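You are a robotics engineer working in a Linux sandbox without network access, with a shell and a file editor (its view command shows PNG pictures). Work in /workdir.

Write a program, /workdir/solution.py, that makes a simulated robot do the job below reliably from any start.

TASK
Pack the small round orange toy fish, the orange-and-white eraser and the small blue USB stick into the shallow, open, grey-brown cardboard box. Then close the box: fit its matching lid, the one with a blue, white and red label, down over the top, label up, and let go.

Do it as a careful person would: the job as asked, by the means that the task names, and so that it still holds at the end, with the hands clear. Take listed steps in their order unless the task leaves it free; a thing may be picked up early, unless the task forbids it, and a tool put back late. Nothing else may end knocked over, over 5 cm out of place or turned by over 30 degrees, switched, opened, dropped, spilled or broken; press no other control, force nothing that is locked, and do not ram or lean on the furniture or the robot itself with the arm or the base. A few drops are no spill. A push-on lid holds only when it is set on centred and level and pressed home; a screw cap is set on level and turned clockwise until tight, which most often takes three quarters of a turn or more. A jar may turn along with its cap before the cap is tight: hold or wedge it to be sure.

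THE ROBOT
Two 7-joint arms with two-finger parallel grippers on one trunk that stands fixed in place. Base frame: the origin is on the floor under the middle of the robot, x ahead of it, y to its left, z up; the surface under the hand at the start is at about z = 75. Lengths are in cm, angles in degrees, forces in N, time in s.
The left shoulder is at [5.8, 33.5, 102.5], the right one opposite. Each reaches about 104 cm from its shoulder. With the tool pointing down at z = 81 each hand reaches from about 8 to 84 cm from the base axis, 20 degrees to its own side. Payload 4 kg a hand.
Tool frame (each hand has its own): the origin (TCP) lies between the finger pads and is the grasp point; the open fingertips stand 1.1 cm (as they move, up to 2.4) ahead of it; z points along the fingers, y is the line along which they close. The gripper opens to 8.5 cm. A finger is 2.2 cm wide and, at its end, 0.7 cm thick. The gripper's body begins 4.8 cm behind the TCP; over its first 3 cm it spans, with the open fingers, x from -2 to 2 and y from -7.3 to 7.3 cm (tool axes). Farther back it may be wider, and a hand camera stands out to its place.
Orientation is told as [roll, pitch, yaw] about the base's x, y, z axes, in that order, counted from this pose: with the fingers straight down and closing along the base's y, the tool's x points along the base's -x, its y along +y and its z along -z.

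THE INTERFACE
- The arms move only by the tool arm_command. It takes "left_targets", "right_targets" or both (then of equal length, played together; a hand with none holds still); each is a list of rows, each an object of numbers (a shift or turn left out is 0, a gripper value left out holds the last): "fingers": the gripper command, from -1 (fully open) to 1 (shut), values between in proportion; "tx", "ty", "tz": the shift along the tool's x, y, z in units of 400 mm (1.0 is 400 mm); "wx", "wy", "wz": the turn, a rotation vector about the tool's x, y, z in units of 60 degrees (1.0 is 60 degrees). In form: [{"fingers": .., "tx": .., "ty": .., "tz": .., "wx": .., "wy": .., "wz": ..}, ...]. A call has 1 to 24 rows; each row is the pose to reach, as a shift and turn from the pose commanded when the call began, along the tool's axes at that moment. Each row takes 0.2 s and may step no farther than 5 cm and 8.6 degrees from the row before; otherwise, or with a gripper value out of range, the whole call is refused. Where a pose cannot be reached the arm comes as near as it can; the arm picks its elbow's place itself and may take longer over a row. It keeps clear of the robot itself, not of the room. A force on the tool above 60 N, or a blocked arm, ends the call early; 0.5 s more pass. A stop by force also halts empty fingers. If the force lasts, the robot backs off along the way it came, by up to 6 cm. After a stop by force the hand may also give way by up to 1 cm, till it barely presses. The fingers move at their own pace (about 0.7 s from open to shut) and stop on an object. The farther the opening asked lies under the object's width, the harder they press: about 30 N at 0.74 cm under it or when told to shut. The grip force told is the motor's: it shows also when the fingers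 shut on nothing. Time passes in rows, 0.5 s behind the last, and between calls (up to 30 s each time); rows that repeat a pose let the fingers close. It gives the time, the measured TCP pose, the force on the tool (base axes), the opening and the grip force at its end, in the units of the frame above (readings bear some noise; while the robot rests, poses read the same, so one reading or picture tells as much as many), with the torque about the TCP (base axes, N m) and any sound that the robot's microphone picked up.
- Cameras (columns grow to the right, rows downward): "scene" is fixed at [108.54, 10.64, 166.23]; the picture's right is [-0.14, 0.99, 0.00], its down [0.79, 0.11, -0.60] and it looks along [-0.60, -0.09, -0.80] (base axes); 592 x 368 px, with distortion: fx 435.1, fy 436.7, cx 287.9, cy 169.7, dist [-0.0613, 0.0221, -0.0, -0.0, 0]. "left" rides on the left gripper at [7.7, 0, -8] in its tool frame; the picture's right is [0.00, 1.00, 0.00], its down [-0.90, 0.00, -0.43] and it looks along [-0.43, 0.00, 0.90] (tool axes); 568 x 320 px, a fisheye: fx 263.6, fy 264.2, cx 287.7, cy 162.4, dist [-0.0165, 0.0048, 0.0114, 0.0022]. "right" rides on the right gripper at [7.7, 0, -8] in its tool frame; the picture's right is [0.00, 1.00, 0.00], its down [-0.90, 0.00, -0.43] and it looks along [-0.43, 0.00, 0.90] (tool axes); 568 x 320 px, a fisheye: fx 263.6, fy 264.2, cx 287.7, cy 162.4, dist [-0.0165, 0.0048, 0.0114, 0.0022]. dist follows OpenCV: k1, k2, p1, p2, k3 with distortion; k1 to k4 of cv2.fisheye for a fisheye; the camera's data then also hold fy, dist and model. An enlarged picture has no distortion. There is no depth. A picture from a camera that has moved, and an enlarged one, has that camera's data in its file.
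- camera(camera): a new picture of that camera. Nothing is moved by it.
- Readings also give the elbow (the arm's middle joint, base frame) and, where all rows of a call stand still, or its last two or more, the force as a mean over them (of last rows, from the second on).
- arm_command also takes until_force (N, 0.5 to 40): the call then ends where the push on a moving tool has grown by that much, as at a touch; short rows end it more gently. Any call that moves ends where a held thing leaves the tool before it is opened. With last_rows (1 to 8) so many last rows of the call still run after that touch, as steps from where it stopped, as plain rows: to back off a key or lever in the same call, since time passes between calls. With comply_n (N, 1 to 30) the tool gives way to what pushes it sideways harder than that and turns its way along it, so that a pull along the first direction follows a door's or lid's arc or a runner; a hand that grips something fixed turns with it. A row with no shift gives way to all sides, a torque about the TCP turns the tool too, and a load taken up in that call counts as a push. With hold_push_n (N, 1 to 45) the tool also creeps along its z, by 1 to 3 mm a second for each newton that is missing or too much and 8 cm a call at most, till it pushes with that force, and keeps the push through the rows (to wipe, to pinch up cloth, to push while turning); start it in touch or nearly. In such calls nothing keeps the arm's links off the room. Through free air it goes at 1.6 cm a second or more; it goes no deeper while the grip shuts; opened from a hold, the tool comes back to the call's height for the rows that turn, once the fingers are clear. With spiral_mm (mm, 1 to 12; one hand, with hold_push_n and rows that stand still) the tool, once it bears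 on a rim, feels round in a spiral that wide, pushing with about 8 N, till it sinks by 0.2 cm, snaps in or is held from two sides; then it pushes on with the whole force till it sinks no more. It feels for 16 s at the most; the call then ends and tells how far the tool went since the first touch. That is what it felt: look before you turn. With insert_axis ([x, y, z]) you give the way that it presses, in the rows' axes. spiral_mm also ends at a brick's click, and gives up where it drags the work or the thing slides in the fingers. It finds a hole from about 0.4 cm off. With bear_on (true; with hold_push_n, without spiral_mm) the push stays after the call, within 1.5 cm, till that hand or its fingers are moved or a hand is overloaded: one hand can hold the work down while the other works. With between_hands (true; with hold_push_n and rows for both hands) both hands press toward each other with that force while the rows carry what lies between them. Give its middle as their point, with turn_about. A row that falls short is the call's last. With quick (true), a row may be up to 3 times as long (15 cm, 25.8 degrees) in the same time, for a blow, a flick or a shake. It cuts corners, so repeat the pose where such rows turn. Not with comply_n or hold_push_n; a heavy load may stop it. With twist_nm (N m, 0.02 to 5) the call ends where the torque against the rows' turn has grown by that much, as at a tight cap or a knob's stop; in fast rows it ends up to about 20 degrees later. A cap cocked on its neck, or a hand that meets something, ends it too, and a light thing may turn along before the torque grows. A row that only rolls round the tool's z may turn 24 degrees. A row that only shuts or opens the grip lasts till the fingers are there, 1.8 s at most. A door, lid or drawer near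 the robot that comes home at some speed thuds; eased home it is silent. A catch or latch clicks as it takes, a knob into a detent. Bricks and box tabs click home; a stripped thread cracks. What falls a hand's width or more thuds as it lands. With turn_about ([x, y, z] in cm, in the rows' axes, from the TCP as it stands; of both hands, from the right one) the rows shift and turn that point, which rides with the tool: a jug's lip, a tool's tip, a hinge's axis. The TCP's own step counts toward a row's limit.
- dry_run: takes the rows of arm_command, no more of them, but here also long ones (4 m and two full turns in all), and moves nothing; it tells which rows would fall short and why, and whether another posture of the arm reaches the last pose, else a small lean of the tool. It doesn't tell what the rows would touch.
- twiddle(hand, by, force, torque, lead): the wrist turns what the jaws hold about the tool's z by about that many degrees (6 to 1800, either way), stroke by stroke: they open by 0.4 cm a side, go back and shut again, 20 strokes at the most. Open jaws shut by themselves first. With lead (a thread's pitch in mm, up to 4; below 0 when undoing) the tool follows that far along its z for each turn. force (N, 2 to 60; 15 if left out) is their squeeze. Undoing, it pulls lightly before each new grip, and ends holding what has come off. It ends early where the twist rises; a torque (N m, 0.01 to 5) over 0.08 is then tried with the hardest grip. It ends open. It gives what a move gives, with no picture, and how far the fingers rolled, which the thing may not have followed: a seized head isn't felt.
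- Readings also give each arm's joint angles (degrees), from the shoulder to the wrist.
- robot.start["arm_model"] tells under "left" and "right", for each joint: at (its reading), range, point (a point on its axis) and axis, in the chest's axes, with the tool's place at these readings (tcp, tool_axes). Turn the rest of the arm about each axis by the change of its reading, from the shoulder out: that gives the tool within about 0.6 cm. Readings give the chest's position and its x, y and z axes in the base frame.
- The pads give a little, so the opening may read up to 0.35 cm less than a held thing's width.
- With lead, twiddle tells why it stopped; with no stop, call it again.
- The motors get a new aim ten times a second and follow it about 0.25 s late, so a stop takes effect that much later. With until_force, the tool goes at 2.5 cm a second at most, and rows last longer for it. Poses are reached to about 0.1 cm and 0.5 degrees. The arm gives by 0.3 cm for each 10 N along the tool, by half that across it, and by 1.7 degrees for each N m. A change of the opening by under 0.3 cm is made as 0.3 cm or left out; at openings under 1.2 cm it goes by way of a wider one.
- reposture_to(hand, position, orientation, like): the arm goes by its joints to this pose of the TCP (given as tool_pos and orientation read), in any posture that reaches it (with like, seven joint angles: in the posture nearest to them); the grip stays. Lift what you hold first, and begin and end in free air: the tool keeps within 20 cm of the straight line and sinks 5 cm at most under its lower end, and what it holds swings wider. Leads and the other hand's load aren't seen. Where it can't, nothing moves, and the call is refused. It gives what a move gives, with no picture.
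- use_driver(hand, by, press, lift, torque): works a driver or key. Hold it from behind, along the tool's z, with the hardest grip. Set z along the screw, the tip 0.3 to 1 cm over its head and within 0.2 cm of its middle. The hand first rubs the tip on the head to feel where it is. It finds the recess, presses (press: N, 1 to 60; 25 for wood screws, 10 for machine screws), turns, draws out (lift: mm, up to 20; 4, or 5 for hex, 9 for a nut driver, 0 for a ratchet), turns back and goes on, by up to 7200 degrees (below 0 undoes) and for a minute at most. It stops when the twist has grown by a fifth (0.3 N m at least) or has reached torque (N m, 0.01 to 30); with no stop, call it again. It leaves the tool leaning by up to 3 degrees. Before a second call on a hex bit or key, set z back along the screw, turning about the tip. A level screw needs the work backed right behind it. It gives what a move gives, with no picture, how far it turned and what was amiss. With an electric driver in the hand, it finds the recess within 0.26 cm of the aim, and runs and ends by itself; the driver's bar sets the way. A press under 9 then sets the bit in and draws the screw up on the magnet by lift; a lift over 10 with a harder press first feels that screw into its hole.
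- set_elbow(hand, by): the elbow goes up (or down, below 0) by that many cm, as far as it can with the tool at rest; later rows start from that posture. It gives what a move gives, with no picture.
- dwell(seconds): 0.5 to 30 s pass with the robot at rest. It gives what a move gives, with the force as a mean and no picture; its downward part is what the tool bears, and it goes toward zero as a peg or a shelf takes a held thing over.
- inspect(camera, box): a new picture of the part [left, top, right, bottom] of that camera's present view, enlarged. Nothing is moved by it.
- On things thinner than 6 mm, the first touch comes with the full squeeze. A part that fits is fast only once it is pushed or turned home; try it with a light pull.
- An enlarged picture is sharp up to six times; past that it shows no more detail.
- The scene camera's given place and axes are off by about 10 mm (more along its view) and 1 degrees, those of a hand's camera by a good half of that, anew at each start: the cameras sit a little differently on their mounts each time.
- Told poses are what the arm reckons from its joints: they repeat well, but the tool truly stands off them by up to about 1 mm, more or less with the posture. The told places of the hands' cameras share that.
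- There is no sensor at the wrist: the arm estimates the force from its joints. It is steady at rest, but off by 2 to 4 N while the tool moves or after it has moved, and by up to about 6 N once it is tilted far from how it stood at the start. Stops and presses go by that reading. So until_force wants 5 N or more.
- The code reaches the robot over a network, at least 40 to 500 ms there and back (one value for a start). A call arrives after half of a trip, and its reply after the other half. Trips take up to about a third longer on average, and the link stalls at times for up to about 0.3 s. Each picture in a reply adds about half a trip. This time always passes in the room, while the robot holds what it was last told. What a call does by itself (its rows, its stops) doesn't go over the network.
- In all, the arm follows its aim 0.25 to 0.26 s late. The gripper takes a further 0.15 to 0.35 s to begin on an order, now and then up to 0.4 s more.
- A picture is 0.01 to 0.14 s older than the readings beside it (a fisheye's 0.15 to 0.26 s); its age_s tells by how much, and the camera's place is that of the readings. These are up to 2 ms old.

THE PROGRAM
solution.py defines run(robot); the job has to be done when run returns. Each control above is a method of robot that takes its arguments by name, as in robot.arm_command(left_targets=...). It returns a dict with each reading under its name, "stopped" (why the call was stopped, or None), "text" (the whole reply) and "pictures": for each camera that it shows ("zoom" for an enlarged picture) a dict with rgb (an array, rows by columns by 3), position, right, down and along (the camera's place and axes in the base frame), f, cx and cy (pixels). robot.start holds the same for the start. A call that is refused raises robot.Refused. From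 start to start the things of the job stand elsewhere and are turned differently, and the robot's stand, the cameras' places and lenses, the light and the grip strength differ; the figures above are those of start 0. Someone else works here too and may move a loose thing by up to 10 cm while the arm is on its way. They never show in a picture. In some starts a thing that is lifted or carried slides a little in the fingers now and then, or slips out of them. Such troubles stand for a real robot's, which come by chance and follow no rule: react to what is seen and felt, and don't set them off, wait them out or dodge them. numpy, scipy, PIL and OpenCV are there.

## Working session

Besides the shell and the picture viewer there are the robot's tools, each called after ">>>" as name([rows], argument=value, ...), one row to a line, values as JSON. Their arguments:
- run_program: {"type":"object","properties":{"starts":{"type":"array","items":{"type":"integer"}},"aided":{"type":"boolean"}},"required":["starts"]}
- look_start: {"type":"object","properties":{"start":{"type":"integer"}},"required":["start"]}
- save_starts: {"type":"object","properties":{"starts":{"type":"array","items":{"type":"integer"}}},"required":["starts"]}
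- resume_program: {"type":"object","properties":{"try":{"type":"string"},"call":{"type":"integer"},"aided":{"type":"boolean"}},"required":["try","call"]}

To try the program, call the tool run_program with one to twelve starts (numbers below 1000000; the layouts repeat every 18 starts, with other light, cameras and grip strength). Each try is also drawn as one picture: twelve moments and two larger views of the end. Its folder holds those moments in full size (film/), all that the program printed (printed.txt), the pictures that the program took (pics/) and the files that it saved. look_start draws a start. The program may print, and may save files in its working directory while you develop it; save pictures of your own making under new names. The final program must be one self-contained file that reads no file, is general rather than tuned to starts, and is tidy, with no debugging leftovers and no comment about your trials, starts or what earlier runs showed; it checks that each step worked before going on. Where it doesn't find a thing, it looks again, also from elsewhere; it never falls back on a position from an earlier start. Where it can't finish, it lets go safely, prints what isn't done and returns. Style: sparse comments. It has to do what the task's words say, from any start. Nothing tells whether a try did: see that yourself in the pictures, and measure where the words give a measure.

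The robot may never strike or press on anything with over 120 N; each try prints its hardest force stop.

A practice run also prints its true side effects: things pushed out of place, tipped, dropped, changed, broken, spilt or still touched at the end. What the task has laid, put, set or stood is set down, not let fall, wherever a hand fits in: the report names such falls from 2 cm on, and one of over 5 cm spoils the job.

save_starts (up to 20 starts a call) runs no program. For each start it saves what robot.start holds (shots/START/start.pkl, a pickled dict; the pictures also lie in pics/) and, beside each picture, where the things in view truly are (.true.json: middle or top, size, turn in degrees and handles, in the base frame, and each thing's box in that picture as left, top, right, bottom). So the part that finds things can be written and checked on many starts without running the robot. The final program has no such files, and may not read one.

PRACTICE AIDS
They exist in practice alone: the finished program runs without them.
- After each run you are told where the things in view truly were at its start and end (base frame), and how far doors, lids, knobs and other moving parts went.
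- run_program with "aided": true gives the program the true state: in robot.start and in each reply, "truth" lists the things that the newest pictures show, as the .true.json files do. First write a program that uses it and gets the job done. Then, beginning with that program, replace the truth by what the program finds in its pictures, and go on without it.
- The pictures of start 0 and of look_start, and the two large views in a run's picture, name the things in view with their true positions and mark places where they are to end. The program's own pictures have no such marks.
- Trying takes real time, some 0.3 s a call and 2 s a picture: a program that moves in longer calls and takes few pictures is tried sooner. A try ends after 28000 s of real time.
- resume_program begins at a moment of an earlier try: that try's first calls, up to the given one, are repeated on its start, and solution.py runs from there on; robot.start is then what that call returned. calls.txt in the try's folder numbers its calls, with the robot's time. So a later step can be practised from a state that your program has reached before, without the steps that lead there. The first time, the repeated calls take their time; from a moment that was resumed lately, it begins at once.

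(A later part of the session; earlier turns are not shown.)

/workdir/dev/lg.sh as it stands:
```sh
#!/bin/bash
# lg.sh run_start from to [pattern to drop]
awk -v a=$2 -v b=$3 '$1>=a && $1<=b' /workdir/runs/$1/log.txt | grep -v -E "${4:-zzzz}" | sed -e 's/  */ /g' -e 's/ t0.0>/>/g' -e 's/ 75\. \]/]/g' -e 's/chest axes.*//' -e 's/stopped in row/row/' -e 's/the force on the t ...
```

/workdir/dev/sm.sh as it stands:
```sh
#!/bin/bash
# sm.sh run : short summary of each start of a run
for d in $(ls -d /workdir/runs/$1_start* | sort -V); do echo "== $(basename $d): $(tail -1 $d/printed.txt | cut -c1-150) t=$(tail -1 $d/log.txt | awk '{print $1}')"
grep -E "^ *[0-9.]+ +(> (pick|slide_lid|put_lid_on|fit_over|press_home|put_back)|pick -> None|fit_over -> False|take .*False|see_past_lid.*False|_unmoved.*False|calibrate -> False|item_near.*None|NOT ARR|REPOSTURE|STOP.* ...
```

>>> run_program(starts=[8,10,12,13,14,15,16,17], aided=true)

```text
start 8: the program ran to its end; ended at 277 s after 125 calls; force stops 0; side effects: none; picture: runs/019_start8/film.png
truly, at the start (base frame, cm): toy fish middle [54.8, 31.0, 76.5], turned -122.0 degrees; flat cardboard box middle [58.3, -0.6, 76.9], turned 79.0 degrees; eraser middle [58.3, 13.3, 75.6], turned -30.0 degrees; usb stick middle [72.1, 33.3, 75.4], turned -70.0 degrees; cardboard box lid middle [54.3, -45.2, 75.9], turned 46.0 degrees; spare power adapter middle [57.0, 23.0, 77.6], turned -90.0 degrees; patch lead plug middle [69.7, 24.8, 75.5], turned -171.0 degrees; cassette middle [71.5, -10.0, 75.6], turned -87.0 degrees; patch lead plug middle [68.1, 0.7, 75.5], turned -11.0 degrees; recorder record key middle [75.5, 13.4, 80.6], slid to -0.0 (shut 0.0, open 0.3); patch lead middle [69.3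, 12.9, 75.3]; recorder stop key middle [75.5, 2.6, 80.6], slid to -0.0 (shut 0.0, open 0.3); recorder play key middle [75.5, 10.7, 80.6], slid to -0.0 (shut 0.0, open 0.3); recorder forward key middle [75.5, 5.3, 80.6], slid to -0.0 (shut 0.0, open 0.3); recorder rewind key middle [75.5, 8.0, 80.6], slid to -0.0 (shut 0.0, open 0.3)
truly, at the end (base frame, cm): flat cardboard box middle [59.4, 0.4, 76.9], turned 78.0 degrees; cardboard box lid middle [59.4, 0.3, 78.1], turned 78.0 degrees; studio headphones middle [48.2, 69.5, 79.2], turned -66.0 degrees; pencil middle [69.0, -70.0, 75.4], turned -87.0 degrees; wireless headset middle [70.7, 75.4, 79.0], turned -66.0 degrees
truly, parts that move: recorder record key slides from 0 (shut) to 3 (open) mm: -0 at the start, -0 to -0 on the way, -0 at the end; recorder stop key slides from 0 (shut) to 3 (open) mm: -0 at the start, -0 to -0 on the way, -0 at the end; recorder play key slides from 0 (shut) to 3 (open) mm: -0 at the start, -0 to -0 on the way, -0 at the end; recorder forward key slides from 0 (shut) to 3 (open) mm: -0 at the start, -0 to -0 on the way, -0 at the end; recorder rewind key slides from 0 (shut) to 3 (open) mm: -0 at the start, -0 to -0 on the way, -0 at the end; right spring contact slides from 0 (shut) to 3 (open) mm: -0 at the start, -0 to -0 on the way, -0 at the end; notebook cover turns from 0 (shut) to 178 (open) degrees: -0 at the start, -0 to -0 on the way, -0 at the end; recorder lid turns from 0 (shut) to 95 (open) degrees: -0 at the start, -0 to -0 on the way, -0 at the end
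Done.

start 10: the program ran to its end; ended at 267 s after 123 calls; force stops 0; side effects: none; picture: runs/019_start10/film.png
truly, at the start (base frame, cm): toy fish middle [58.2, 4.4, 76.5], turned 135.0 degrees; flat cardboard box middle [45.5, -16.8, 76.9], turned -51.0 degrees; eraser middle [42.9, 20.9, 75.6], turned -5.0 degrees; usb stick middle [67.1, 38.3, 75.4], turned -70.0 degrees; cardboard box lid middle [53.1, -40.4, 75.9], turned 174.0 degrees; spare power adapter middle [52.0, 28.0, 77.6], turned -90.0 degrees; recorder record key middle [70.5, 18.4, 80.6], slid to -0.0 (shut 0.0, open 0.3); recorder play key middle [70.5, 15.7, 80.6], slid to -0.0 (shut 0.0, open 0.3); recorder rewind key middle [70.5, 13.0, 80.6], slid to -0.0 (shut 0.0, open 0.3); recorder forward key middle [70.5, 10.3, 80.6], slid to -0.0 (shut 0.0, open 0.3); patch lead middle [64.3, 17.9, 75.3]; recorder stop key middle [70.5, 7.6, 80.6], slid to -0.0 (shut 0.0, open 0.3); patch lead plug middle [63.1, 5.7, 75.5], turned -11.0 degrees; patch lead plug middle [64.7, 29.8, 75.5], turned -171.0 degrees; recorder lid middle [77.7, 13.0, 80.8], turned to -0.0 degrees (shut 0.0, open 95.0); cassette middle [66.5, -5.0, 75.6], turned -87.0 degrees
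truly, at the end (base frame, cm): toy fish middle [46.1, -11.9, 76.9], turned 138.0 degrees; flat cardboard box middle [47.0, -16.9, 76.9], turned -52.0 degrees; eraser middle [51.0, -19.2, 76.0], turned -3.0 degrees; cardboard box lid middle [47.0, -16.8, 78.1], turned 128.0 degrees; studio headphones middle [43.2, 74.5, 79.2], turned -66.0 degrees; pencil middle [64.0, -65.0, 75.4], turned -87.0 degrees; wireless headset middle [65.7, 80.4, 79.0], turned -66.0 degrees; spare power adapter middle [52.0, 28.0, 77.6], turned -90.0 degrees; sponge middle [69.0, -45.0, 76.6]
truly, parts that move: recorder record key slides from 0 (shut) to 3 (open) mm: -0 at the start, -0 to -0 on the way, -0 at the end; recorder play key slides from 0 (shut) to 3 (open) mm: -0 at the start, -0 to -0 on the way, -0 at the end; recorder rewind key slides from 0 (shut) to 3 (open) mm: -0 at the start, -0 to -0 on the way, -0 at the end; recorder forward key slides from 0 (shut) to 3 (open) mm: -0 at the start, -0 to -0 on the way, -0 at the end; recorder stop key slides from 0 (shut) to 3 (open) mm: -0 at the start, -0 to -0 on the way, -0 at the end; recorder lid turns from 0 (shut) to 95 (open) degrees: -0 at the start, -0 to -0 on the way, -0 at the end; right spring contact slides from 0 (shut) to 3 (open) mm: -0 at the start, -0 to -0 on the way, -0 at the end; left spring contact slides from 0 (shut) to 3 (open) mm: -0 at the start, -0 to -0 on the way, -0 at the end
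Done.

start 12: the program ran to its end; ended at 248 s after 120 calls; force stops 0; side effects: none; picture: runs/019_start12/film.png
truly, at the start (base frame, cm): toy fish middle [46.0, 20.3, 76.5], turned 127.0 degrees; flat cardboard box middle [49.2, -8.1, 76.9], turned -25.0 degrees; eraser middle [43.8, 10.9, 75.6], turned 165.0 degrees; usb stick middle [67.1, 38.3, 75.4], turned -70.0 degrees; cardboard box lid middle [49.5, -35.7, 75.9], turned -111.0 degrees; spare power adapter middle [52.0, 28.0, 77.6], turned -90.0 degrees; recorder record key middle [70.5, 18.4, 80.6], slid to -0.0 (shut 0.0, open 0.3); recorder play key middle [70.5, 15.7, 80.6], slid to -0.0 (shut 0.0, open 0.3); recorder rewind key middle [70.5, 13.0, 80.6], slid to -0.0 (shut 0.0, open 0.3); patch lead middle [64.3, 17.9, 75.3]; patch lead plug middle [64.7, 29.8, 75.5], turned -171.0 degrees; recorder forward key middle [70.5, 10.3, 80.6], slid to -0.0 (shut 0.0, open 0.3); rechargeable battery middle [73.0, -24.3, 76.1], turned -90.0 degrees; rechargeable battery middle [73.0, -26.9, 76.1], turned -90.0 degrees; recorder stop key middle [70.5, 7.6, 80.6], slid to -0.0 (shut 0.0, open 0.3); rechargeable battery middle [73.0, -29.5, 76.1], turned -90.0 degrees
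truly, at the end (base frame, cm): flat cardboard box middle [50.6, -7.5, 76.9], turned -25.0 degrees; cardboard box lid middle [50.5, -7.6, 78.1], turned 155.0 degrees; studio headphones middle [43.2, 74.5, 79.2], turned -66.0 degrees; pencil middle [64.0, -65.0, 75.4], turned -87.0 degrees; spare power adapter middle [52.0, 28.0, 77.6], turned -90.0 degrees; sponge middle [69.0, -45.0, 76.6]
truly, parts that move: recorder record key slides from 0 (shut) to 3 (open) mm: -0 at the start, -0 to -0 on the way, -0 at the end; recorder play key slides from 0 (shut) to 3 (open) mm: -0 at the start, -0 to -0 on the way, -0 at the end; recorder rewind key slides from 0 (shut) to 3 (open) mm: -0 at the start, -0 to -0 on the way, -0 at the end; recorder forward key slides from 0 (shut) to 3 (open) mm: -0 at the start, -0 to -0 on the way, -0 at the end; recorder stop key slides from 0 (shut) to 3 (open) mm: -0 at the start, -0 to -0 on the way, -0 at the end; right spring contact slides from 0 (shut) to 3 (open) mm: -0 at the start, -0 to -0 on the way, -0 at the end; left spring contact slides from 0 (shut) to 3 (open) mm: -0 at the start, -0 to -0 on the way, -0 at the end; recorder lid turns from 0 (shut) to 95 (open) degrees: -0 at the start, -0 to -0 on the way, -0 at the end
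Done.

start 13: the program ran to its end; ended at 277 s after 133 calls; force stops 0; side effects: none; picture: runs/019_start13/film.png
truly, at the start (base frame, cm): toy fish middle [48.5, 8.8, 76.5], turned -81.0 degrees; flat cardboard box middle [41.3, -6.3, 76.9], turned -74.0 degrees; eraser middle [58.7, -4.7, 75.6], turned 92.0 degrees; usb stick middle [67.1, 33.3, 75.4], turned -70.0 degrees; cardboard box lid middle [52.3, -40.9, 75.9], turned -80.0 degrees; spare power adapter middle [52.0, 23.0, 77.6], turned -90.0 degrees; recorder record key middle [70.5, 13.4, 80.6], slid to -0.0 (shut 0.0, open 0.3); patch lead plug middle [64.7, 24.8, 75.5], turned -171.0 degrees; recorder play key middle [70.5, 10.7, 80.6], slid to -0.0 (shut 0.0, open 0.3); patch lead middle [64.3, 12.9, 75.3]; recorder rewind key middle [70.5, 8.0, 80.6], slid to -0.0 (shut 0.0, open 0.3); recorder forward key middle [70.5, 5.3, 80.6], slid to -0.0 (shut 0.0, open 0.3); recorder stop key middle [70.5, 2.6, 80.6], slid to -0.0 (shut 0.0, open 0.3); patch lead plug middle [63.1, 0.7, 75.5], turned -11.0 degrees; recorder lid middle [77.7, 8.0, 80.8], turned to -0.0 degrees (shut 0.0, open 95.0); cassette middle [79.0, 24.5, 75.6], turned -82.0 degrees
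truly, at the end (base frame, cm): flat cardboard box middle [42.5, -7.1, 76.9], turned -73.0 degrees; cardboard box lid middle [42.5, -7.0, 78.1], turned -73.0 degrees; studio headphones middle [43.2, 69.5, 79.2], turned -66.0 degrees; pencil middle [64.0, -70.0, 75.4], turned -87.0 degrees; sponge middle [69.0, -50.0, 76.6]
truly, parts that move: recorder record key slides from 0 (shut) to 3 (open) mm: -0 at the start, -0 to -0 on the way, -0 at the end; recorder play key slides from 0 (shut) to 3 (open) mm: -0 at the start, -0 to -0 on the way, -0 at the end; recorder rewind key slides from 0 (shut) to 3 (open) mm: -0 at the start, -0 to -0 on the way, -0 at the end; recorder forward key slides from 0 (shut) to 3 (open) mm: -0 at the start, -0 to -0 on the way, -0 at the end; recorder stop key slides from 0 (shut) to 3 (open) mm: -0 at the start, -0 to -0 on the way, -0 at the end; recorder lid turns from 0 (shut) to 95 (open) degrees: -0 at the start, -0 to -0 on the way, -0 at the end; C6 piano key turns from 0 (shut) to 3 (open) degrees: -0 at the start, -0 to -0 on the way, -0 at the end; B5 piano key turns from 0 (shut) to 3 (open) degrees: -0 at the start, -0 to -0 on the way, -0 at the end
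Done.

start 14: the program ran to its end; ended at 277 s after 128 calls; force stops 0; side effects: none; picture: runs/019_start14/film.png
truly, at the start (base frame, cm): toy fish middle [52.5, 12.7, 76.5], turned -23.0 degrees; flat cardboard box middle [56.4, -17.7, 76.9], turned 52.0 degrees; eraser middle [42.9, 5.7, 75.6], turned -10.0 degrees; usb stick middle [72.1, 33.3, 75.4], turned -70.0 degrees; cardboard box lid middle [47.5, -50.2, 75.9], turned -85.0 degrees; spare power adapter middle [57.0, 23.0, 77.6], turned -90.0 degrees; patch lead middle [69.3, 12.9, 75.3]; recorder record key middle [75.5, 13.4, 80.6], slid to -0.0 (shut 0.0, open 0.3); recorder play key middle [75.5, 10.7, 80.6], slid to -0.0 (shut 0.0, open 0.3); patch lead plug middle [68.1, 0.7, 75.5], turned -11.0 degrees; recorder rewind key middle [75.5, 8.0, 80.6], slid to -0.0 (shut 0.0, open 0.3); patch lead plug middle [69.7, 24.8, 75.5], turned -171.0 degrees; recorder forward key middle [75.5, 5.3, 80.6], slid to -0.0 (shut 0.0, open 0.3); recorder stop key middle [75.5, 2.6, 80.6], slid to -0.0 (shut 0.0, open 0.3)
truly, at the end (base frame, cm): flat cardboard box middle [58.0, -17.7, 76.9], turned 52.0 degrees; cardboard box lid middle [58.0, -17.6, 78.1], turned -128.0 degrees; studio headphones middle [48.2, 69.5, 79.2], turned -66.0 degrees; pencil middle [69.0, -70.0, 75.4], turned -87.0 degrees; wireless headset middle [70.7, 75.4, 79.0], turned -66.0 degrees
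truly, parts that move: recorder record key slides from 0 (shut) to 3 (open) mm: -0 at the start, -0 to -0 on the way, -0 at the end; recorder play key slides from 0 (shut) to 3 (open) mm: -0 at the start, -0 to -0 on the way, -0 at the end; recorder rewind key slides from 0 (shut) to 3 (open) mm: -0 at the start, -0 to -0 on the way, -0 at the end; recorder forward key slides from 0 (shut) to 3 (open) mm: -0 at the start, -0 to -0 on the way, -0 at the end; recorder stop key slides from 0 (shut) to 3 (open) mm: -0 at the start, -0 to -0 on the way, -0 at the end; notebook cover turns from 0 (shut) to 178 (open) degrees: -0 at the start, -0 to -0 on the way, -0 at the end; recorder lid turns from 0 (shut) to 95 (open) degrees: -0 at the start, -0 to -0 on the way, -0 at the end; right spring contact slides from 0 (shut) to 3 (open) mm: -0 at the start, -0 to -0 on the way, -0 at the end
Done.

start 15: the program ran to its end; ended at 226 s after 109 calls; force stops 0; side effects: none; picture: runs/019_start15/film.png
truly, at the start (base frame, cm): toy fish middle [50.4, 15.9, 76.5], turned -103.0 degrees; flat cardboard box middle [48.1, -8.7, 76.9], turned 59.0 degrees; eraser middle [43.2, 23.6, 75.6], turned 90.0 degrees; usb stick middle [72.1, 28.3, 75.4], turned -70.0 degrees; cardboard box lid middle [54.2, -45.6, 75.9], turned 123.0 degrees; spare power adapter middle [57.0, 18.0, 77.6], turned -90.0 degrees; patch lead plug middle [69.7, 19.8, 75.5], turned -171.0 degrees; recorder record key middle [75.5, 8.4, 80.6], slid to -0.0 (shut 0.0, open 0.3); patch lead middle [69.3, 7.9, 75.3]; recorder play key middle [75.5, 5.7, 80.6], slid to -0.0 (shut 0.0, open 0.3); recorder rewind key middle [75.5, 3.0, 80.6], slid to -0.0 (shut 0.0, open 0.3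); recorder forward key middle [75.5, 0.3, 80.6], slid to -0.0 (shut 0.0, open 0.3); cassette middle [71.5, -15.0, 75.6], turned -87.0 degrees; patch lead plug middle [68.1, -4.3, 75.5], turned -11.0 degrees; recorder stop key middle [75.5, -2.4, 80.6], slid to -0.0 (shut 0.0, open 0.3); recorder lid middle [82.7, 3.0, 80.8], turned to -0.0 degrees (shut 0.0, open 95.0)
truly, at the end (base frame, cm): flat cardboard box middle [49.5, -7.9, 76.9], turned 60.0 degrees; cardboard box lid middle [49.5, -7.9, 78.1], turned 60.0 degrees; studio headphones middle [48.2, 64.5, 79.2], turned -66.0 degrees; vape pen middle [45.9, 83.2, 75.6], turned 68.0 degrees; vape mouthpiece middle [50.9, 81.2, 75.6], turned 68.0 degrees; wireless headset middle [70.7, 70.4, 79.0], turned -66.0 degrees; C6 piano key middle [66.4, 83.5, 79.2], turned to -0.0 degrees (shut 0.0, open 3.0); pencil middle [69.0, -75.0, 75.4], turned -87.0 degrees; B5 piano key middle [65.6, 85.6, 79.2], turned to -0.0 degrees (shut 0.0, open 3.0); sponge middle [74.0, -55.0, 76.6]; A5 piano key middle [65.6, 88.1, 79.2], turned to -0.0 degrees (shut 0.0, open 3.0)
truly, parts that move: recorder record key slides from 0 (shut) to 3 (open) mm: -0 at the start, -0 to -0 on the way, -0 at the end; recorder play key slides from 0 (shut) to 3 (open) mm: -0 at the start, -0 to -0 on the way, -0 at the end; recorder rewind key slides from 0 (shut) to 3 (open) mm: -0 at the start, -0 to -0 on the way, -0 at the end; recorder forward key slides from 0 (shut) to 3 (open) mm: -0 at the start, -0 to -0 on the way, -0 at the end; recorder stop key slides from 0 (shut) to 3 (open) mm: -0 at the start, -0 to -0 on the way, -0 at the end; recorder lid turns from 0 (shut) to 95 (open) degrees: -0 at the start, -0 to -0 on the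 way, -0 at the end; C6 piano key turns from 0 (shut) to 3 (open) degrees: -0 at the start, -0 to -0 on the way, -0 at the end; B5 piano key turns from 0 (shut) to 3 (open) degrees: -0 at the start, -0 to -0 on the way, -0 at the end
Done.

start 16: the program ran to its end; ended at 266 s after 141 calls; force stops 0; side effects: none; picture: runs/019_start16/film.png
truly, at the start (base frame, cm): toy fish middle [62.7, -8.3, 76.5], turned 83.0 degrees; flat cardboard box middle [55.4, 5.5, 76.9], turned 176.0 degrees; eraser middle [55.4, 33.9, 75.6], turned 57.0 degrees; usb stick middle [72.1, 33.3, 75.4], turned -70.0 degrees; cardboard box lid middle [57.5, -45.6, 75.9], turned 3.0 degrees; spare power adapter middle [57.0, 23.0, 77.6], turned -90.0 degrees; patch lead plug middle [69.7, 24.8, 75.5], turned -171.0 degrees; patch lead middle [69.3, 12.9, 75.3]; recorder record key middle [75.5, 13.4, 80.6], slid to -0.0 (shut 0.0, open 0.3); recorder play key middle [75.5, 10.7, 80.6], slid to -0.0 (shut 0.0, open 0.3); recorder rewind key middle [75.5, 8.0, 80.6], slid to -0.0 (shut 0.0, open 0.3); recorder forward key middle [75.5, 5.3, 80.6], slid to -0.0 (shut 0.0, open 0.3); patch lead plug middle [68.1, 0.7, 75.5], turned -11.0 degrees; recorder stop key middle [75.5, 2.6, 80.6], slid to -0.0 (shut 0.0, open 0.3); recorder lid middle [82.7, 8.0, 80.8], turned to -0.0 degrees (shut 0.0, open 95.0); cassette middle [84.0, 24.5, 75.6], turned -82.0 degrees
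truly, at the end (base frame, cm): flat cardboard box middle [56.7, 6.4, 76.9], turned 176.0 degrees; cardboard box lid middle [56.6, 6.4, 78.1], turned -4.0 degrees; studio headphones middle [48.2, 69.5, 79.2], turned -66.0 degrees; vape pen middle [45.9, 88.2, 75.6], turned 68.0 degrees; vape mouthpiece middle [50.9, 86.2, 75.6], turned 68.0 degrees; pencil middle [69.0, -70.0, 75.4], turned -87.0 degrees; wireless headset middle [70.7, 75.4, 79.0], turned -66.0 degrees; sponge middle [74.0, -50.0, 76.6]
truly, parts that move: recorder record key slides from 0 (shut) to 3 (open) mm: -0 at the start, -0 to -0 on the way, -0 at the end; recorder play key slides from 0 (shut) to 3 (open) mm: -0 at the start, -0 to -0 on the way, -0 at the end; recorder rewind key slides from 0 (shut) to 3 (open) mm: -0 at the start, -0 to -0 on the way, -0 at the end; recorder forward key slides from 0 (shut) to 3 (open) mm: -0 at the start, -0 to -0 on the way, -0 at the end; recorder stop key slides from 0 (shut) to 3 (open) mm: -0 at the start, -0 to -0 on the way, -0 at the end; recorder lid turns from 0 (shut) to 95 (open) degrees: -0 at the start, -0 to -0 on the way, -0 at the end; right spring contact slides from 0 (shut) to 3 (open) mm: -0 at the start, -0 to -0 on the way, -0 at the end; left spring contact slides from 0 (shut) to 3 (open) mm: -0 at the start, -0 to -0 on the way, -0 at the end
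Done.

start 17: the program ran to its end; ended at 359 s after 263 calls; force stops 0; side effects: none; picture: runs/019_start17/film.png
truly, at the start (base frame, cm): toy fish middle [43.8, 9.3, 76.5], turned -25.0 degrees; flat cardboard box middle [54.1, -18.5, 76.9], turned 93.0 degrees; eraser middle [57.5, -3.0, 75.6], turned 88.0 degrees; usb stick middle [72.1, 33.3, 75.4], turned -70.0 degrees; cardboard box lid middle [45.9, -43.7, 75.9], turned -92.0 degrees; spare power adapter middle [57.0, 23.0, 77.6], turned -90.0 degrees; recorder rewind key middle [75.5, 8.0, 80.6], slid to -0.0 (shut 0.0, open 0.3); recorder play key middle [75.5, 10.7, 80.6], slid to -0.0 (shut 0.0, open 0.3); recorder forward key middle [75.5, 5.3, 80.6], slid to -0.0 (shut 0.0, open 0.3); recorder record key middle [75.5, 13.4, 80.6], slid to -0.0 (shut 0.0, open 0.3); patch lead plug middle [68.1, 0.7, 75.5], turned -11.0 degrees; recorder stop key middle [75.5, 2.6, 80.6], slid to -0.0 (shut 0.0, open 0.3); patch lead middle [69.3, 12.9, 75.3]; patch lead plug middle [69.7, 24.8, 75.5], turned -171.0 degrees; recorder lid middle [82.7, 8.0, 80.8], turned to -0.0 degrees (shut 0.0, open 95.0); cassette middle [71.5, -10.0, 75.6], turned -87.0 degrees
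truly, at the end (base frame, cm): toy fish middle [56.3, -22.5, 76.9], turned -54.0 degrees; flat cardboard box middle [54.1, -18.5, 76.9], turned 93.0 degrees; eraser middle [52.1, -20.5, 76.0], turned 97.0 degrees; usb stick middle [54.6, -14.0, 75.8], turned -37.0 degrees; cardboard box lid middle [45.9, -43.7, 75.9], turned -92.0 degrees; studio headphones middle [48.2, 69.5, 79.2], turned -66.0 degrees; pencil middle [69.0, -70.0, 75.4], turned -87.0 degrees
truly, parts that move: recorder rewind key slides from 0 (shut) to 3 (open) mm: -0 at the start, -0 to -0 on the way, -0 at the end; recorder play key slides from 0 (shut) to 3 (open) mm: -0 at the start, -0 to -0 on the way, -0 at the end; recorder forward key slides from 0 (shut) to 3 (open) mm: -0 at the start, -0 to -0 on the way, -0 at the end; recorder record key slides from 0 (shut) to 3 (open) mm: -0 at the start, -0 to -0 on the way, -0 at the end; recorder stop key slides from 0 (shut) to 3 (open) mm: -0 at the start, -0 to -0 on the way, -0 at the end; recorder lid turns from 0 (shut) to 95 (open) degrees: -0 at the start, -0 to -0 on the way, -0 at the end; notebook cover turns from 0 (shut) to 178 (open) degrees: -0 at the start, -0 to -0 on the way, -0 at the end
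Stopped: the lid would not go on
Not done: the box is not closed.
```

```bash
cd /workdir; dev/sm.sh 019; grep -h SHORT runs/019_*/log.txt | cut -c1-220 | head -20; grep -n "plan_lid" runs/019_start17/log.txt | head -3
```

```text
== 019_start8: Done. t=270.9
55:pick left toy fish ; 87:pick left eraser ; 116:pick left USB stick ; 164:slide_lid [; 198:put_lid_on 0]; 222:fit_over ; 246:press_home []; 
== 019_start10: Done. t=262.1
60:pick left toy fish ; 88:pick left eraser ; 121:pick left USB stick ; 169:slide_lid [; 200:put_lid_on 0]; 223:fit_over ; 247:press_home []; 
== 019_start12: Done. t=242.2
57:pick left toy fish ; 86:pick left eraser ; 104:pick left eraser ; 134:pick left USB stick ; 180:put_lid_on 1]; 204:fit_over ; 227:press_home []; 
== 019_start13: Done. t=271.2
54:pick left toy fish ; 84:pick left eraser ; 114:pick left USB stick ; 162:put_lid_on 0]; 178: take [] -> False; 204:put_lid_on 0]; 227:fit_over ; 249: NOT ARRIVED left ; 254:press_home []; 260: NOT ARRIVED right ; 
== 019_start14: Done. t=272.2
63:pick right toy fish ; 92:pick right eraser ; 125:pick left USB stick ; 177:slide_lid [; 211:put_lid_on 1]; 222: NOT ARRIVED left ; 235:fit_over ; 258:press_home []; 
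== 019_start15: Done. t=220.9
55:pick left toy fish ; 85:pick left eraser ; 114:pick left USB stick ; 162:put_lid_on 0]; 185:fit_over ; 207:press_home []; 
== 019_start16: Done. t=260.2
60:pick right toy fish ; 89:pick left eraser ; 104:pick left eraser ; 130:pick left USB stick ; 173:slide_lid [; 198:put_lid_on 1]; 218:fit_over ; 237:press_home []; 
== 019_start17: Not done: the box is not closed. t=356.5
48: item_near toy fish [40.62 9.18 75. ]] -> None; 50: item_near toy fish [40.62 9.18 75. ]] -> None; 61: item_near toy fish [40.53 9.11 75. ]] -> None; 67:pick right toy fish ; 75:pick right toy fish ; 90: set_down right False; 105:pick right eraser ; 113:pick right eraser ; 121:pick right eraser ; 149:pick left USB stick ; 188:slide_lid [; 204:put_lid_on 0]; 229:slide_lid [; 246:slide_lid [; 263:slide_lid [; 280:slide_lid [; 297:slide_lid [; 314:slide_lid [; 332:slide_lid [; 348:slide_lid [; 
   9.1  SHORT call 2 right hand out of reach, approached as far as the arm can: row 10 (row 10: joint 6, 7 at its end (1 is at the shoulder); short by 0.5 cm and 7.0 degrees)
  14.1   SHORT call 6 right hand out of reach, approached as far as the arm can: row 8 (row 8: joint 6, 7 at its end (1 is at the shoulder); short by 1.0 cm and 10.0 degrees)
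  16.4   SHORT call 8 right hand out of reach, approached as far as the arm can: row 1 (row 1: joint 6, 7 at its end (1 is at the shoulder); short by 0.2 cm and 7.0 degrees)
  46.2   SHORT call 24 right hand out of reach, approached as far as the arm can: row 6 (row 6: joint 6, 7 at its end (1 is at the shoulder); short by 3.3 cm and 0.0 degrees)
  48.0   SHORT call 29 right hand out of reach, approached as far as the arm can: row 1 (row 1: joint 6, 7 at its end (1 is at the shoulder); short by 4.0 cm and 1.0 degrees)
  60.0   SHORT call 36 right hand out of reach, approached as far as the arm can: row 6 (row 6: joint 6, 7 at its end (1 is at the shoulder); short by 3.1 cm and 0.0 degrees)
  65.3   SHORT call 41 right hand out of reach, approached as far as the arm can: row 4 (row 4: joint 6, 7 at its end (1 is at the shoulder); short by 2.0 cm and 1.0 degrees)
  67.6  SHORT call 43 right hand out of reach, approached as far as the arm can: row 1 (row 1: joint 6, 7 at its end (1 is at the shoulder); short by 1.0 cm and 7.0 degrees)
  68.6  SHORT call 45 right hand out of reach, approached as far as the arm can: row 1 (row 1: joint 6, 7 at its end (1 is at the shoulder); short by 1.0 cm and 7.0 degrees)
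  69.6  SHORT call 47 right hand out of reach, approached as far as the arm can: row 1 (row 1: joint 6, 7 at its end (1 is at the shoulder); short by 1.1 cm and 8.0 degrees)
  70.5  SHORT call 49 right hand out of reach, approached as far as the arm can: row 1 (row 1: joint 6, 7 at its end (1 is at the shoulder); short by 1.1 cm and 8.0 degrees)
  72.0  SHORT call 50 right hand out of reach, approached as far as the arm can: row 1 (row 1: joint 6, 7 at its end (1 is at the shoulder); short by 0.8 cm and 4.0 degrees)
  72.7  SHORT call 51 right hand out of reach, approached as far as the arm can: row 1 (row 1: joint 6, 7 at its end (1 is at the shoulder); short by 0.8 cm and 5.0 degrees)
  73.5  SHORT call 52 right hand out of reach, approached as far as the arm can: row 1 (row 1: joint 6, 7 at its end (1 is at the shoulder); short by 1.1 cm and 7.0 degrees)
  74.3   SHORT call 53 right hand out of reach, approached as far as the arm can: row 1 (row 1: joint 6, 7 at its end (1 is at the shoulder); short by 3.4 cm and 1.0 degrees)
  85.1  SHORT call 61 right hand out of reach, approached as far as the arm can: row 4 (row 4: joint 7 at its end (1 is at the shoulder); short by 1.0 cm and 8.0 degrees)
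  86.7   SHORT call 63 right hand out of reach, approached as far as the arm can: row 1 (row 1: joint 7 at its end (1 is at the shoulder); short by 1.1 cm and 8.0 degrees)
  87.7   SHORT call 64 right hand out of reach, approached as far as the arm can: row 1 (row 1: joint 7 at its end (1 is at the shoulder); short by 1.0 cm and 7.0 degrees)
  88.5   SHORT call 65 right hand out of reach, approached as far as the arm can: row 1 (row 1: joint 7 at its end (1 is at the shoulder); short by 1.0 cm and 7.0 degrees)
 102.6   SHORT call 76 right hand out of reach, approached as far as the arm can: row 3 (row 3: joint 6, 7 at its end (1 is at the shoulder); short by 3.0 cm and 1.0 degrees)
171: 188.8 plan_lid [ <[ 46.02 -43.65  75.  ] y-92.3 t0.0> <[ 54.76 -18.58  75.  ] y93.0 t0.0>  []] -> [0 [<[ 48.02 -45.65  75.  ] y-92.3 t0.0> <[ 48.02 -45.65  75.  ] y-92.3 t0.0>]]
191: 204.8 plan_lid [ <[ 45.8  -43.78  75.  ] y-92.0 t0.0> <[ 54.83 -18.55  75.  ] y93.0 t0.0>  []] -> [0 []]
209: 229.5 plan_lid [ <[ 45.84 -43.73  75.  ] y-92.0 t0.0> <[ 54.8  -18.55  75.  ] y93.0 t0.0>  [0]] -> [1 [<[ 47.84 -43.73  75.  ] y-92.0 t0.0> <[ 47.84 -43.73  75.  ] y-137.0 t0.0>]]
```

```bash
cd /workdir; W=230 dev/lg.sh 019_start17 0 70 'ROUGH|find_item|two call'; W=200 dev/lg.sh 019_start17 186 250 'ROUGH|find_item|two call|ASKEW|KNOWN'; python3 -c "
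import pickle;s=pickle.load(open('shots/17/start.pkl','rb'));print(s['text']);print(s['arm_model']['right'])"
```

```text
 0.0 > locate [ LID <[ 42.5 -46.] y-95.0> right]
 9.1 SHORT call 2 right hand out of reach, approached as far as the arm can: row 10 (row 10: joint 6, 7 at its end (1 is at the shoulder); short by 0.5 cm and 7.0 degrees)
 11.7 TRUTH fish ([43.8, 9.3, 76.5], -25.0, 0)
 11.7 TRUTH box ([54.1, -18.5, 76.9], 93.0, 0)
 11.7 TRUTH eraser ([57.5, -3.0, 75.6], 88.0, 0)
 11.7 TRUTH usb ([72.1, 33.3, 75.4], -70.0, 90)
 11.7 TRUTH lid ([45.9, -43.7, 75.9], -92.0, 0)
 11.7 > calibrate [ right LID <[ 45. -43.5] y-90.0>]
 14.1 SHORT call 6 right hand out of reach, approached as far as the arm can: row 8 (row 8: joint 6, 7 at its end (1 is at the shoulder); short by 1.0 cm and 10.0 degrees)
 16.4 SHORT call 8 right hand out of reach, approached as far as the arm can: row 1 (row 1: joint 6, 7 at its end (1 is at the shoulder); short by 0.2 cm and 7.0 degrees)
 17.3 fit_block [[vright4 vright5 vright6] <[ 45. -43.5] y-90.0> LID]calibrate=True -> Fit(<[ 45.82 -43.74] y-92.0> sh[0.74 0.8 0.81] sl0.016 [ 0.59 0.18 -1.58 -0.46 -0.18 -0.02] good)
 17.3 calibrate -> True
 20.4 fit_block [[vright7] <[ 45. -43.5] y-90.0> LID ASKEW] -> Fit(<[ 45.84 -43.75 74.97] y-92.0 t0.5> sh[0.86] sl0.025 good)
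 20.4 fit_block [[vright7] <[ 46. -44. 75.] y-90.0> LID ASKEW] -> Fit(<[ 45.84 -43.75 74.97] y-92.0 t0.5> sh[0.86] sl0.025 good)
 20.4 fit_block [[vright7] <[ 42. -45.5 78.15] y0.0> LID ASKEW] -> Fit(<[ 41.93 -45.59 77.41] y-1.6 t1.5> sh[0.34] sl0.053 good)
 20.4 fit_block [[vright7] <[ 45.84 -43.75] y-92.0> LID KNOWN] -> Fit(<[ 45.83 -43.75] y-92.0> sh[0.85] sl0.025 good)
 20.4 locate -> <[ 45.83 -43.75] y-92.0>
 20.4 > locate [ BOX <[ 54.5 -18.5] y95.0> left]
 29.1 > calibrate [ left BOX <[ 54. -18. 75.] y95.0>]
 37.6 fit_block [[vleft9 vleft10 vleft11] <[ 54. -18. 75.] y95.0> BOX]calibrate=True -> Fit(<[ 54.11 -18.46] y93.0> sh[0.56 0.58 0.65] sl0.015 [ 0.54 -0.08 -0.58 0.38 -0.28 0.19] good)
 37.6 calibrate -> True
 40.7 locate -> <[ 54.11 -18.43] y93.0>
 40.7 packed 
 46.2 SHORT call 24 right hand out of reach, approached as far as the arm can: row 6 (row 6: joint 6, 7 at its end (1 is at the shoulder); short by 3.3 cm and 0.0 degrees)
 48.0 item_near [ toy fish [40.62 9.18]] -> None
 48.0 SHORT call 29 right hand out of reach, approached as far as the arm can: row 1 (row 1: joint 6, 7 at its end (1 is at the shoulder); short by 4.0 cm and 1.0 degrees)
 50.2 item_near [ toy fish [40.62 9.18]] -> None
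 60.0 SHORT call 36 right hand out of reach, approached as far as the arm can: row 6 (row 6: joint 6, 7 at its end (1 is at the shoulder); short by 3.1 cm and 0.0 degrees)
 61.8 item_near [ toy fish [40.53 9.11]] -> None
 65.3 SHORT call 41 right hand out of reach, approached as far as the arm can: row 4 (row 4: joint 6, 7 at its end (1 is at the shoulder); short by 2.0 cm and 1.0 degrees)
 67.6 item_near [ toy fish [43.72 9.15]] -> S([43.64 9.26] y60 m0.5)
 67.6 > pick [ right toy fish S([43.64 9.26] y60 m0.5)]
 67.6 plan_pick [ right toy fish S([43.64 9.26] y60 m0.5) <[ 54.11 -18.43] y93.0> []] -> G(<[43.64 9.26 78.28] y-119.8> o4.7 2.3)
 67.6 SHORT call 43 right hand out of reach, approached as far as the arm can: row 1 (row 1: joint 6, 7 at its end (1 is at the shoulder); short by 1.0 cm and 7.0 degrees)
 68.6 plan_pick [ right toy fish S([43.63 9.22] y61 m0.5) <[ 54.11 -18.43] y93.0> []] -> G(<[43.63 9.22 78.28] y-119.5> o4.7 2.3)
 68.6 SHORT call 45 right hand out of reach, approached as far as the arm can: row 1 (row 1: joint 6, 7 at its end (1 is at the shoulder); short by 1.0 cm and 7.0 degrees)
 69.6 plan_pick [ right toy fish S([43.66 9.17] y61 m0.6) <[ 54.11 -18.43] y93.0> []] -> G(<[43.66 9.17 78.28] y-118.8> o4.7 2.3)
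 69.6 SHORT call 47 right hand out of reach, approached as far as the arm can: row 1 (row 1: joint 6, 7 at its end (1 is at the shoulder); short by 1.1 cm and 8.0 degrees)
 187.1 > locate [ BOX <[ 54.1 -18.47] y93.0> right]
 188.8 locate -> <[ 54.76 -18.58] y93.0>
 188.8 plan_lid [ <[ 46.02 -43.65] y-92.3> <[ 54.76 -18.58] y93.0> []] -> [0 [<[ 48.02 -45.65] y-92.3> <[ 48.02 -45.65] y-92.3>]]
 188.8 > slide_lid [ [<[ 48.02 -45.65] y-92.3> <[ 48.02 -45.65] y-92.3>]]
 188.8 SHORT call 140 right hand out of reach, approached as far as the arm can: row 8 (row 8: joint 6, 7 at its end (1 is at the shoulder); short by 1.5 cm and 7.0 degrees)
 192.1 fit_block [[vright53] <[ 46.02 -43.65] y-92.3> LID HELD] -> Fit(<[ 46.14 -43.42 76.06] y-92.0 t0.6> sh[0.85] sl0.043 good)
 192.1 lid_unmoved [ [right]] -> True
 192.1 SHORT call 142 right hand out of reach, approached as far as the arm can: row 1 (row 1: joint 6, 7 at its end (1 is at the shoulder); short by 1.7 cm and 6.0 degrees)
 193.2 SHORT call 143 right hand out of reach, approached as far as the arm can: row 4 (row 4: joint 6, 7 at its end (1 is at the shoulder); short by 0.4 cm and 2.0 degrees)
 194.6 SHORT call 144 right hand out of reach, approached as far as the arm can: row 3 (row 3: joint 6, 7 at its end (1 is at the shoulder); short by 0.3 cm and 2.0 degrees)
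 195.7 touch_lid [ right -114.38] -> None
 195.7 slide_lid -> None
 195.7 > locate [ LID <[ 46.14 -43.42 76.06] y-92.0 t0.6> right]
 197.5 locate -> <[ 45.8 -43.78] y-92.0>
 203.0 > locate [ BOX <[ 54.76 -18.58] y93.0> right]
 204.8 locate -> <[ 54.83 -18.55] y93.0>
 204.8 plan_lid [ <[ 45.8 -43.78] y-92.0> <[ 54.83 -18.55] y93.0> []] -> [0 []]
 204.8 > put_lid_on [ 0]
 204.8 SHORT call 153 right hand out of reach, approached as far as the arm can: row 12 (row 12: joint 6, 7 at its end (1 is at the shoulder); short by 2.2 cm and 5.0 degrees)
 214.1 fit_block [[vleft58 vright59] <[ 45.8 -43.78] y-92.0> LID HELD] -> Fit(<[ 45.96 -43.6 75.29] y-92.0 t1.9> sh[0.68 0.54] sl0.022 good)
 214.1 lid_unmoved [ left=1 right=-1] -> True
 214.1 dry right hand would fall short: row 1, 2, 3, 4, 5, 6 (row 1: joint 6, 7 at its end (1 is at the shoulder); short by 1.0 cm and 1.0 degrees; another posture of the arm reaches the last pose)
 214.1 put_lid_on -> False
 214.1 > locate [ LID <[ 45.88 -43.62] y-92.0> right]
 222.4 locate -> <[ 45.84 -43.73] y-92.0>
 227.8 > locate [ BOX <[ 54.83 -18.55] y93.0> right]
 229.5 locate -> <[ 54.8 -18.55] y93.0>
 229.5 plan_lid [ <[ 45.84 -43.73] y-92.0> <[ 54.8 -18.55] y93.0> [0]] -> [1 [<[ 47.84 -43.73] y-92.0> <[ 47.84 -43.73] y-137.0>]]
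 229.5 > slide_lid [ [<[ 47.84 -43.73] y-92.0> <[ 47.84 -43.73] y-137.0>]]
 229.5 SHORT call 167 right hand out of reach, approached as far as the arm can: row 10 (row 10: joint 6, 7 at its end (1 is at the shoulder); short by 1.7 cm and 6.0 degrees)
 233.1 fit_block [[vright64] <[ 45.84 -43.73] y-92.0> LID HELD] -> Fit(<[ 45.82 -43.66 75.06] y-92.1 t0.2> sh[0.8] sl0.027 good)
 233.1 lid_unmoved [ [right]] -> True
 233.1 SHORT call 169 right hand out of reach, approached as far as the arm can: row 1 (row 1: joint 6, 7 at its end (1 is at the shoulder); short by 2.4 cm and 5.0 degrees)
 234.2 SHORT call 170 right hand out of reach, approached as far as the arm can: row 5 (row 5: joint 6, 7 at its end (1 is at the shoulder); short by 0.4 cm and 1.0 degrees)
 235.8 SHORT call 171 right hand out of reach, approached as far as the arm can: row 4 (row 4: joint 6, 7 at its end (1 is at the shoulder); short by 0.5 cm and 1.0 degrees)
 237.1 touch_lid [ right -92.04] -> None
 237.1 slide_lid -> None
 237.1 > locate [ LID <[ 45.82 -43.67] y-92.1> right]
 239.3 locate -> <[ 45.83 -43.74] y-92.0>
 244.8 > locate [ BOX <[ 54.8 -18.55] y93.0> right]
 246.5 locate -> <[ 54.81 -18.57] y93.0>
 246.5 plan_lid [ <[ 45.83 -43.74] y-92.0> <[ 54.81 -18.57] y93.0> [0]] -> [1 [<[ 47.83 -43.74] y-92.0> <[ 47.83 -43.74] y-137.0>]]
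 246.5 > slide_lid [ [<[ 47.83 -43.74] y-92.0> <[ 47.83 -43.74] y-137.0>]]
 246.5 SHORT call 180 right hand out of reach, approached as far as the arm can: row 10 (row 10: joint 6, 7 at its end (1 is at the shoulder); short by 1.8 cm and 6.0 degrees)
t: 0.0
left_tool_pos: [53.62, 8.87, 102.3]
left_orientation: [0.0, 0.0, 0.0]
left_force: [0.0, 0.0, 0.0]
left_moment: [0.0, 0.0, 0.0]
left_width: 8.53
left_gripper_force: 0.0
left_joint angles: [10.8, 35.4, -31.0, 66.1, 17.5, 82.8, 140.8]
left_elbow: [29.8, 29.09, 136.98]
right_tool_pos: [50.4, -37.29, 104.26]
right_orientation: [-0.1, 0.0, -0.2]
right_force: [0.0, 0.0, 0.0]
right_moment: [0.0, 0.0, 0.0]
right_width: 8.53
right_gripper_force: 0.1
right_joint angles: [29.8, 24.7, 54.1, 84.7, -20.0, 80.7, -155.2]
right_elbow: [22.11, -24.68, 140.51]
chest position: [0.02, -0.0, 102.46]
chest axes: [[1.0, 0.0, 0.0], [0.0, 1.0, 0.0], [0.0, 0.0, 1.0]]
{'at': [29.8, 24.72, 54.11, 84.74, -20.0, 80.74, -155.15], 'range': [[-175.0, 175.0], [-126.0, 126.0], [-175.0, 175.0], [2.0, 145.0], [-175.0, 175.0], [-117.0, 117.0], [-175.0, 175.0]], 'point': [[6.0, -33.0, -12.84], [6.27, -33.47, 0.0], [14.22, -29.65, 19.11], [22.07, -24.72, 38.0], [40.94, -32.86, 34.44], [50.42, -37.27, 32.73], [50.42, -37.27, 15.99]], 'axis': [[0.0, 0.0, 1.0], [-0.497, 0.8678, 0.0], [-0.3629, -0.2078, -0.9084], [0.3472, 0.8744, -0.3388], [-0.8943, 0.4175, 0.1609], [0.4228, 0.9062, -0.0012], [0.0005, 0.0011, 1.0]], 'slides': [False, False, False, False, False, False, False], 'tcp': [50.41, -37.29, 1.78], 'tool_axes': [[-1.0, 0.0029, 0.0005], [0.0029, 1.0, -0.0011], [-0.0005, -0.0011, -1.0]]}
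```

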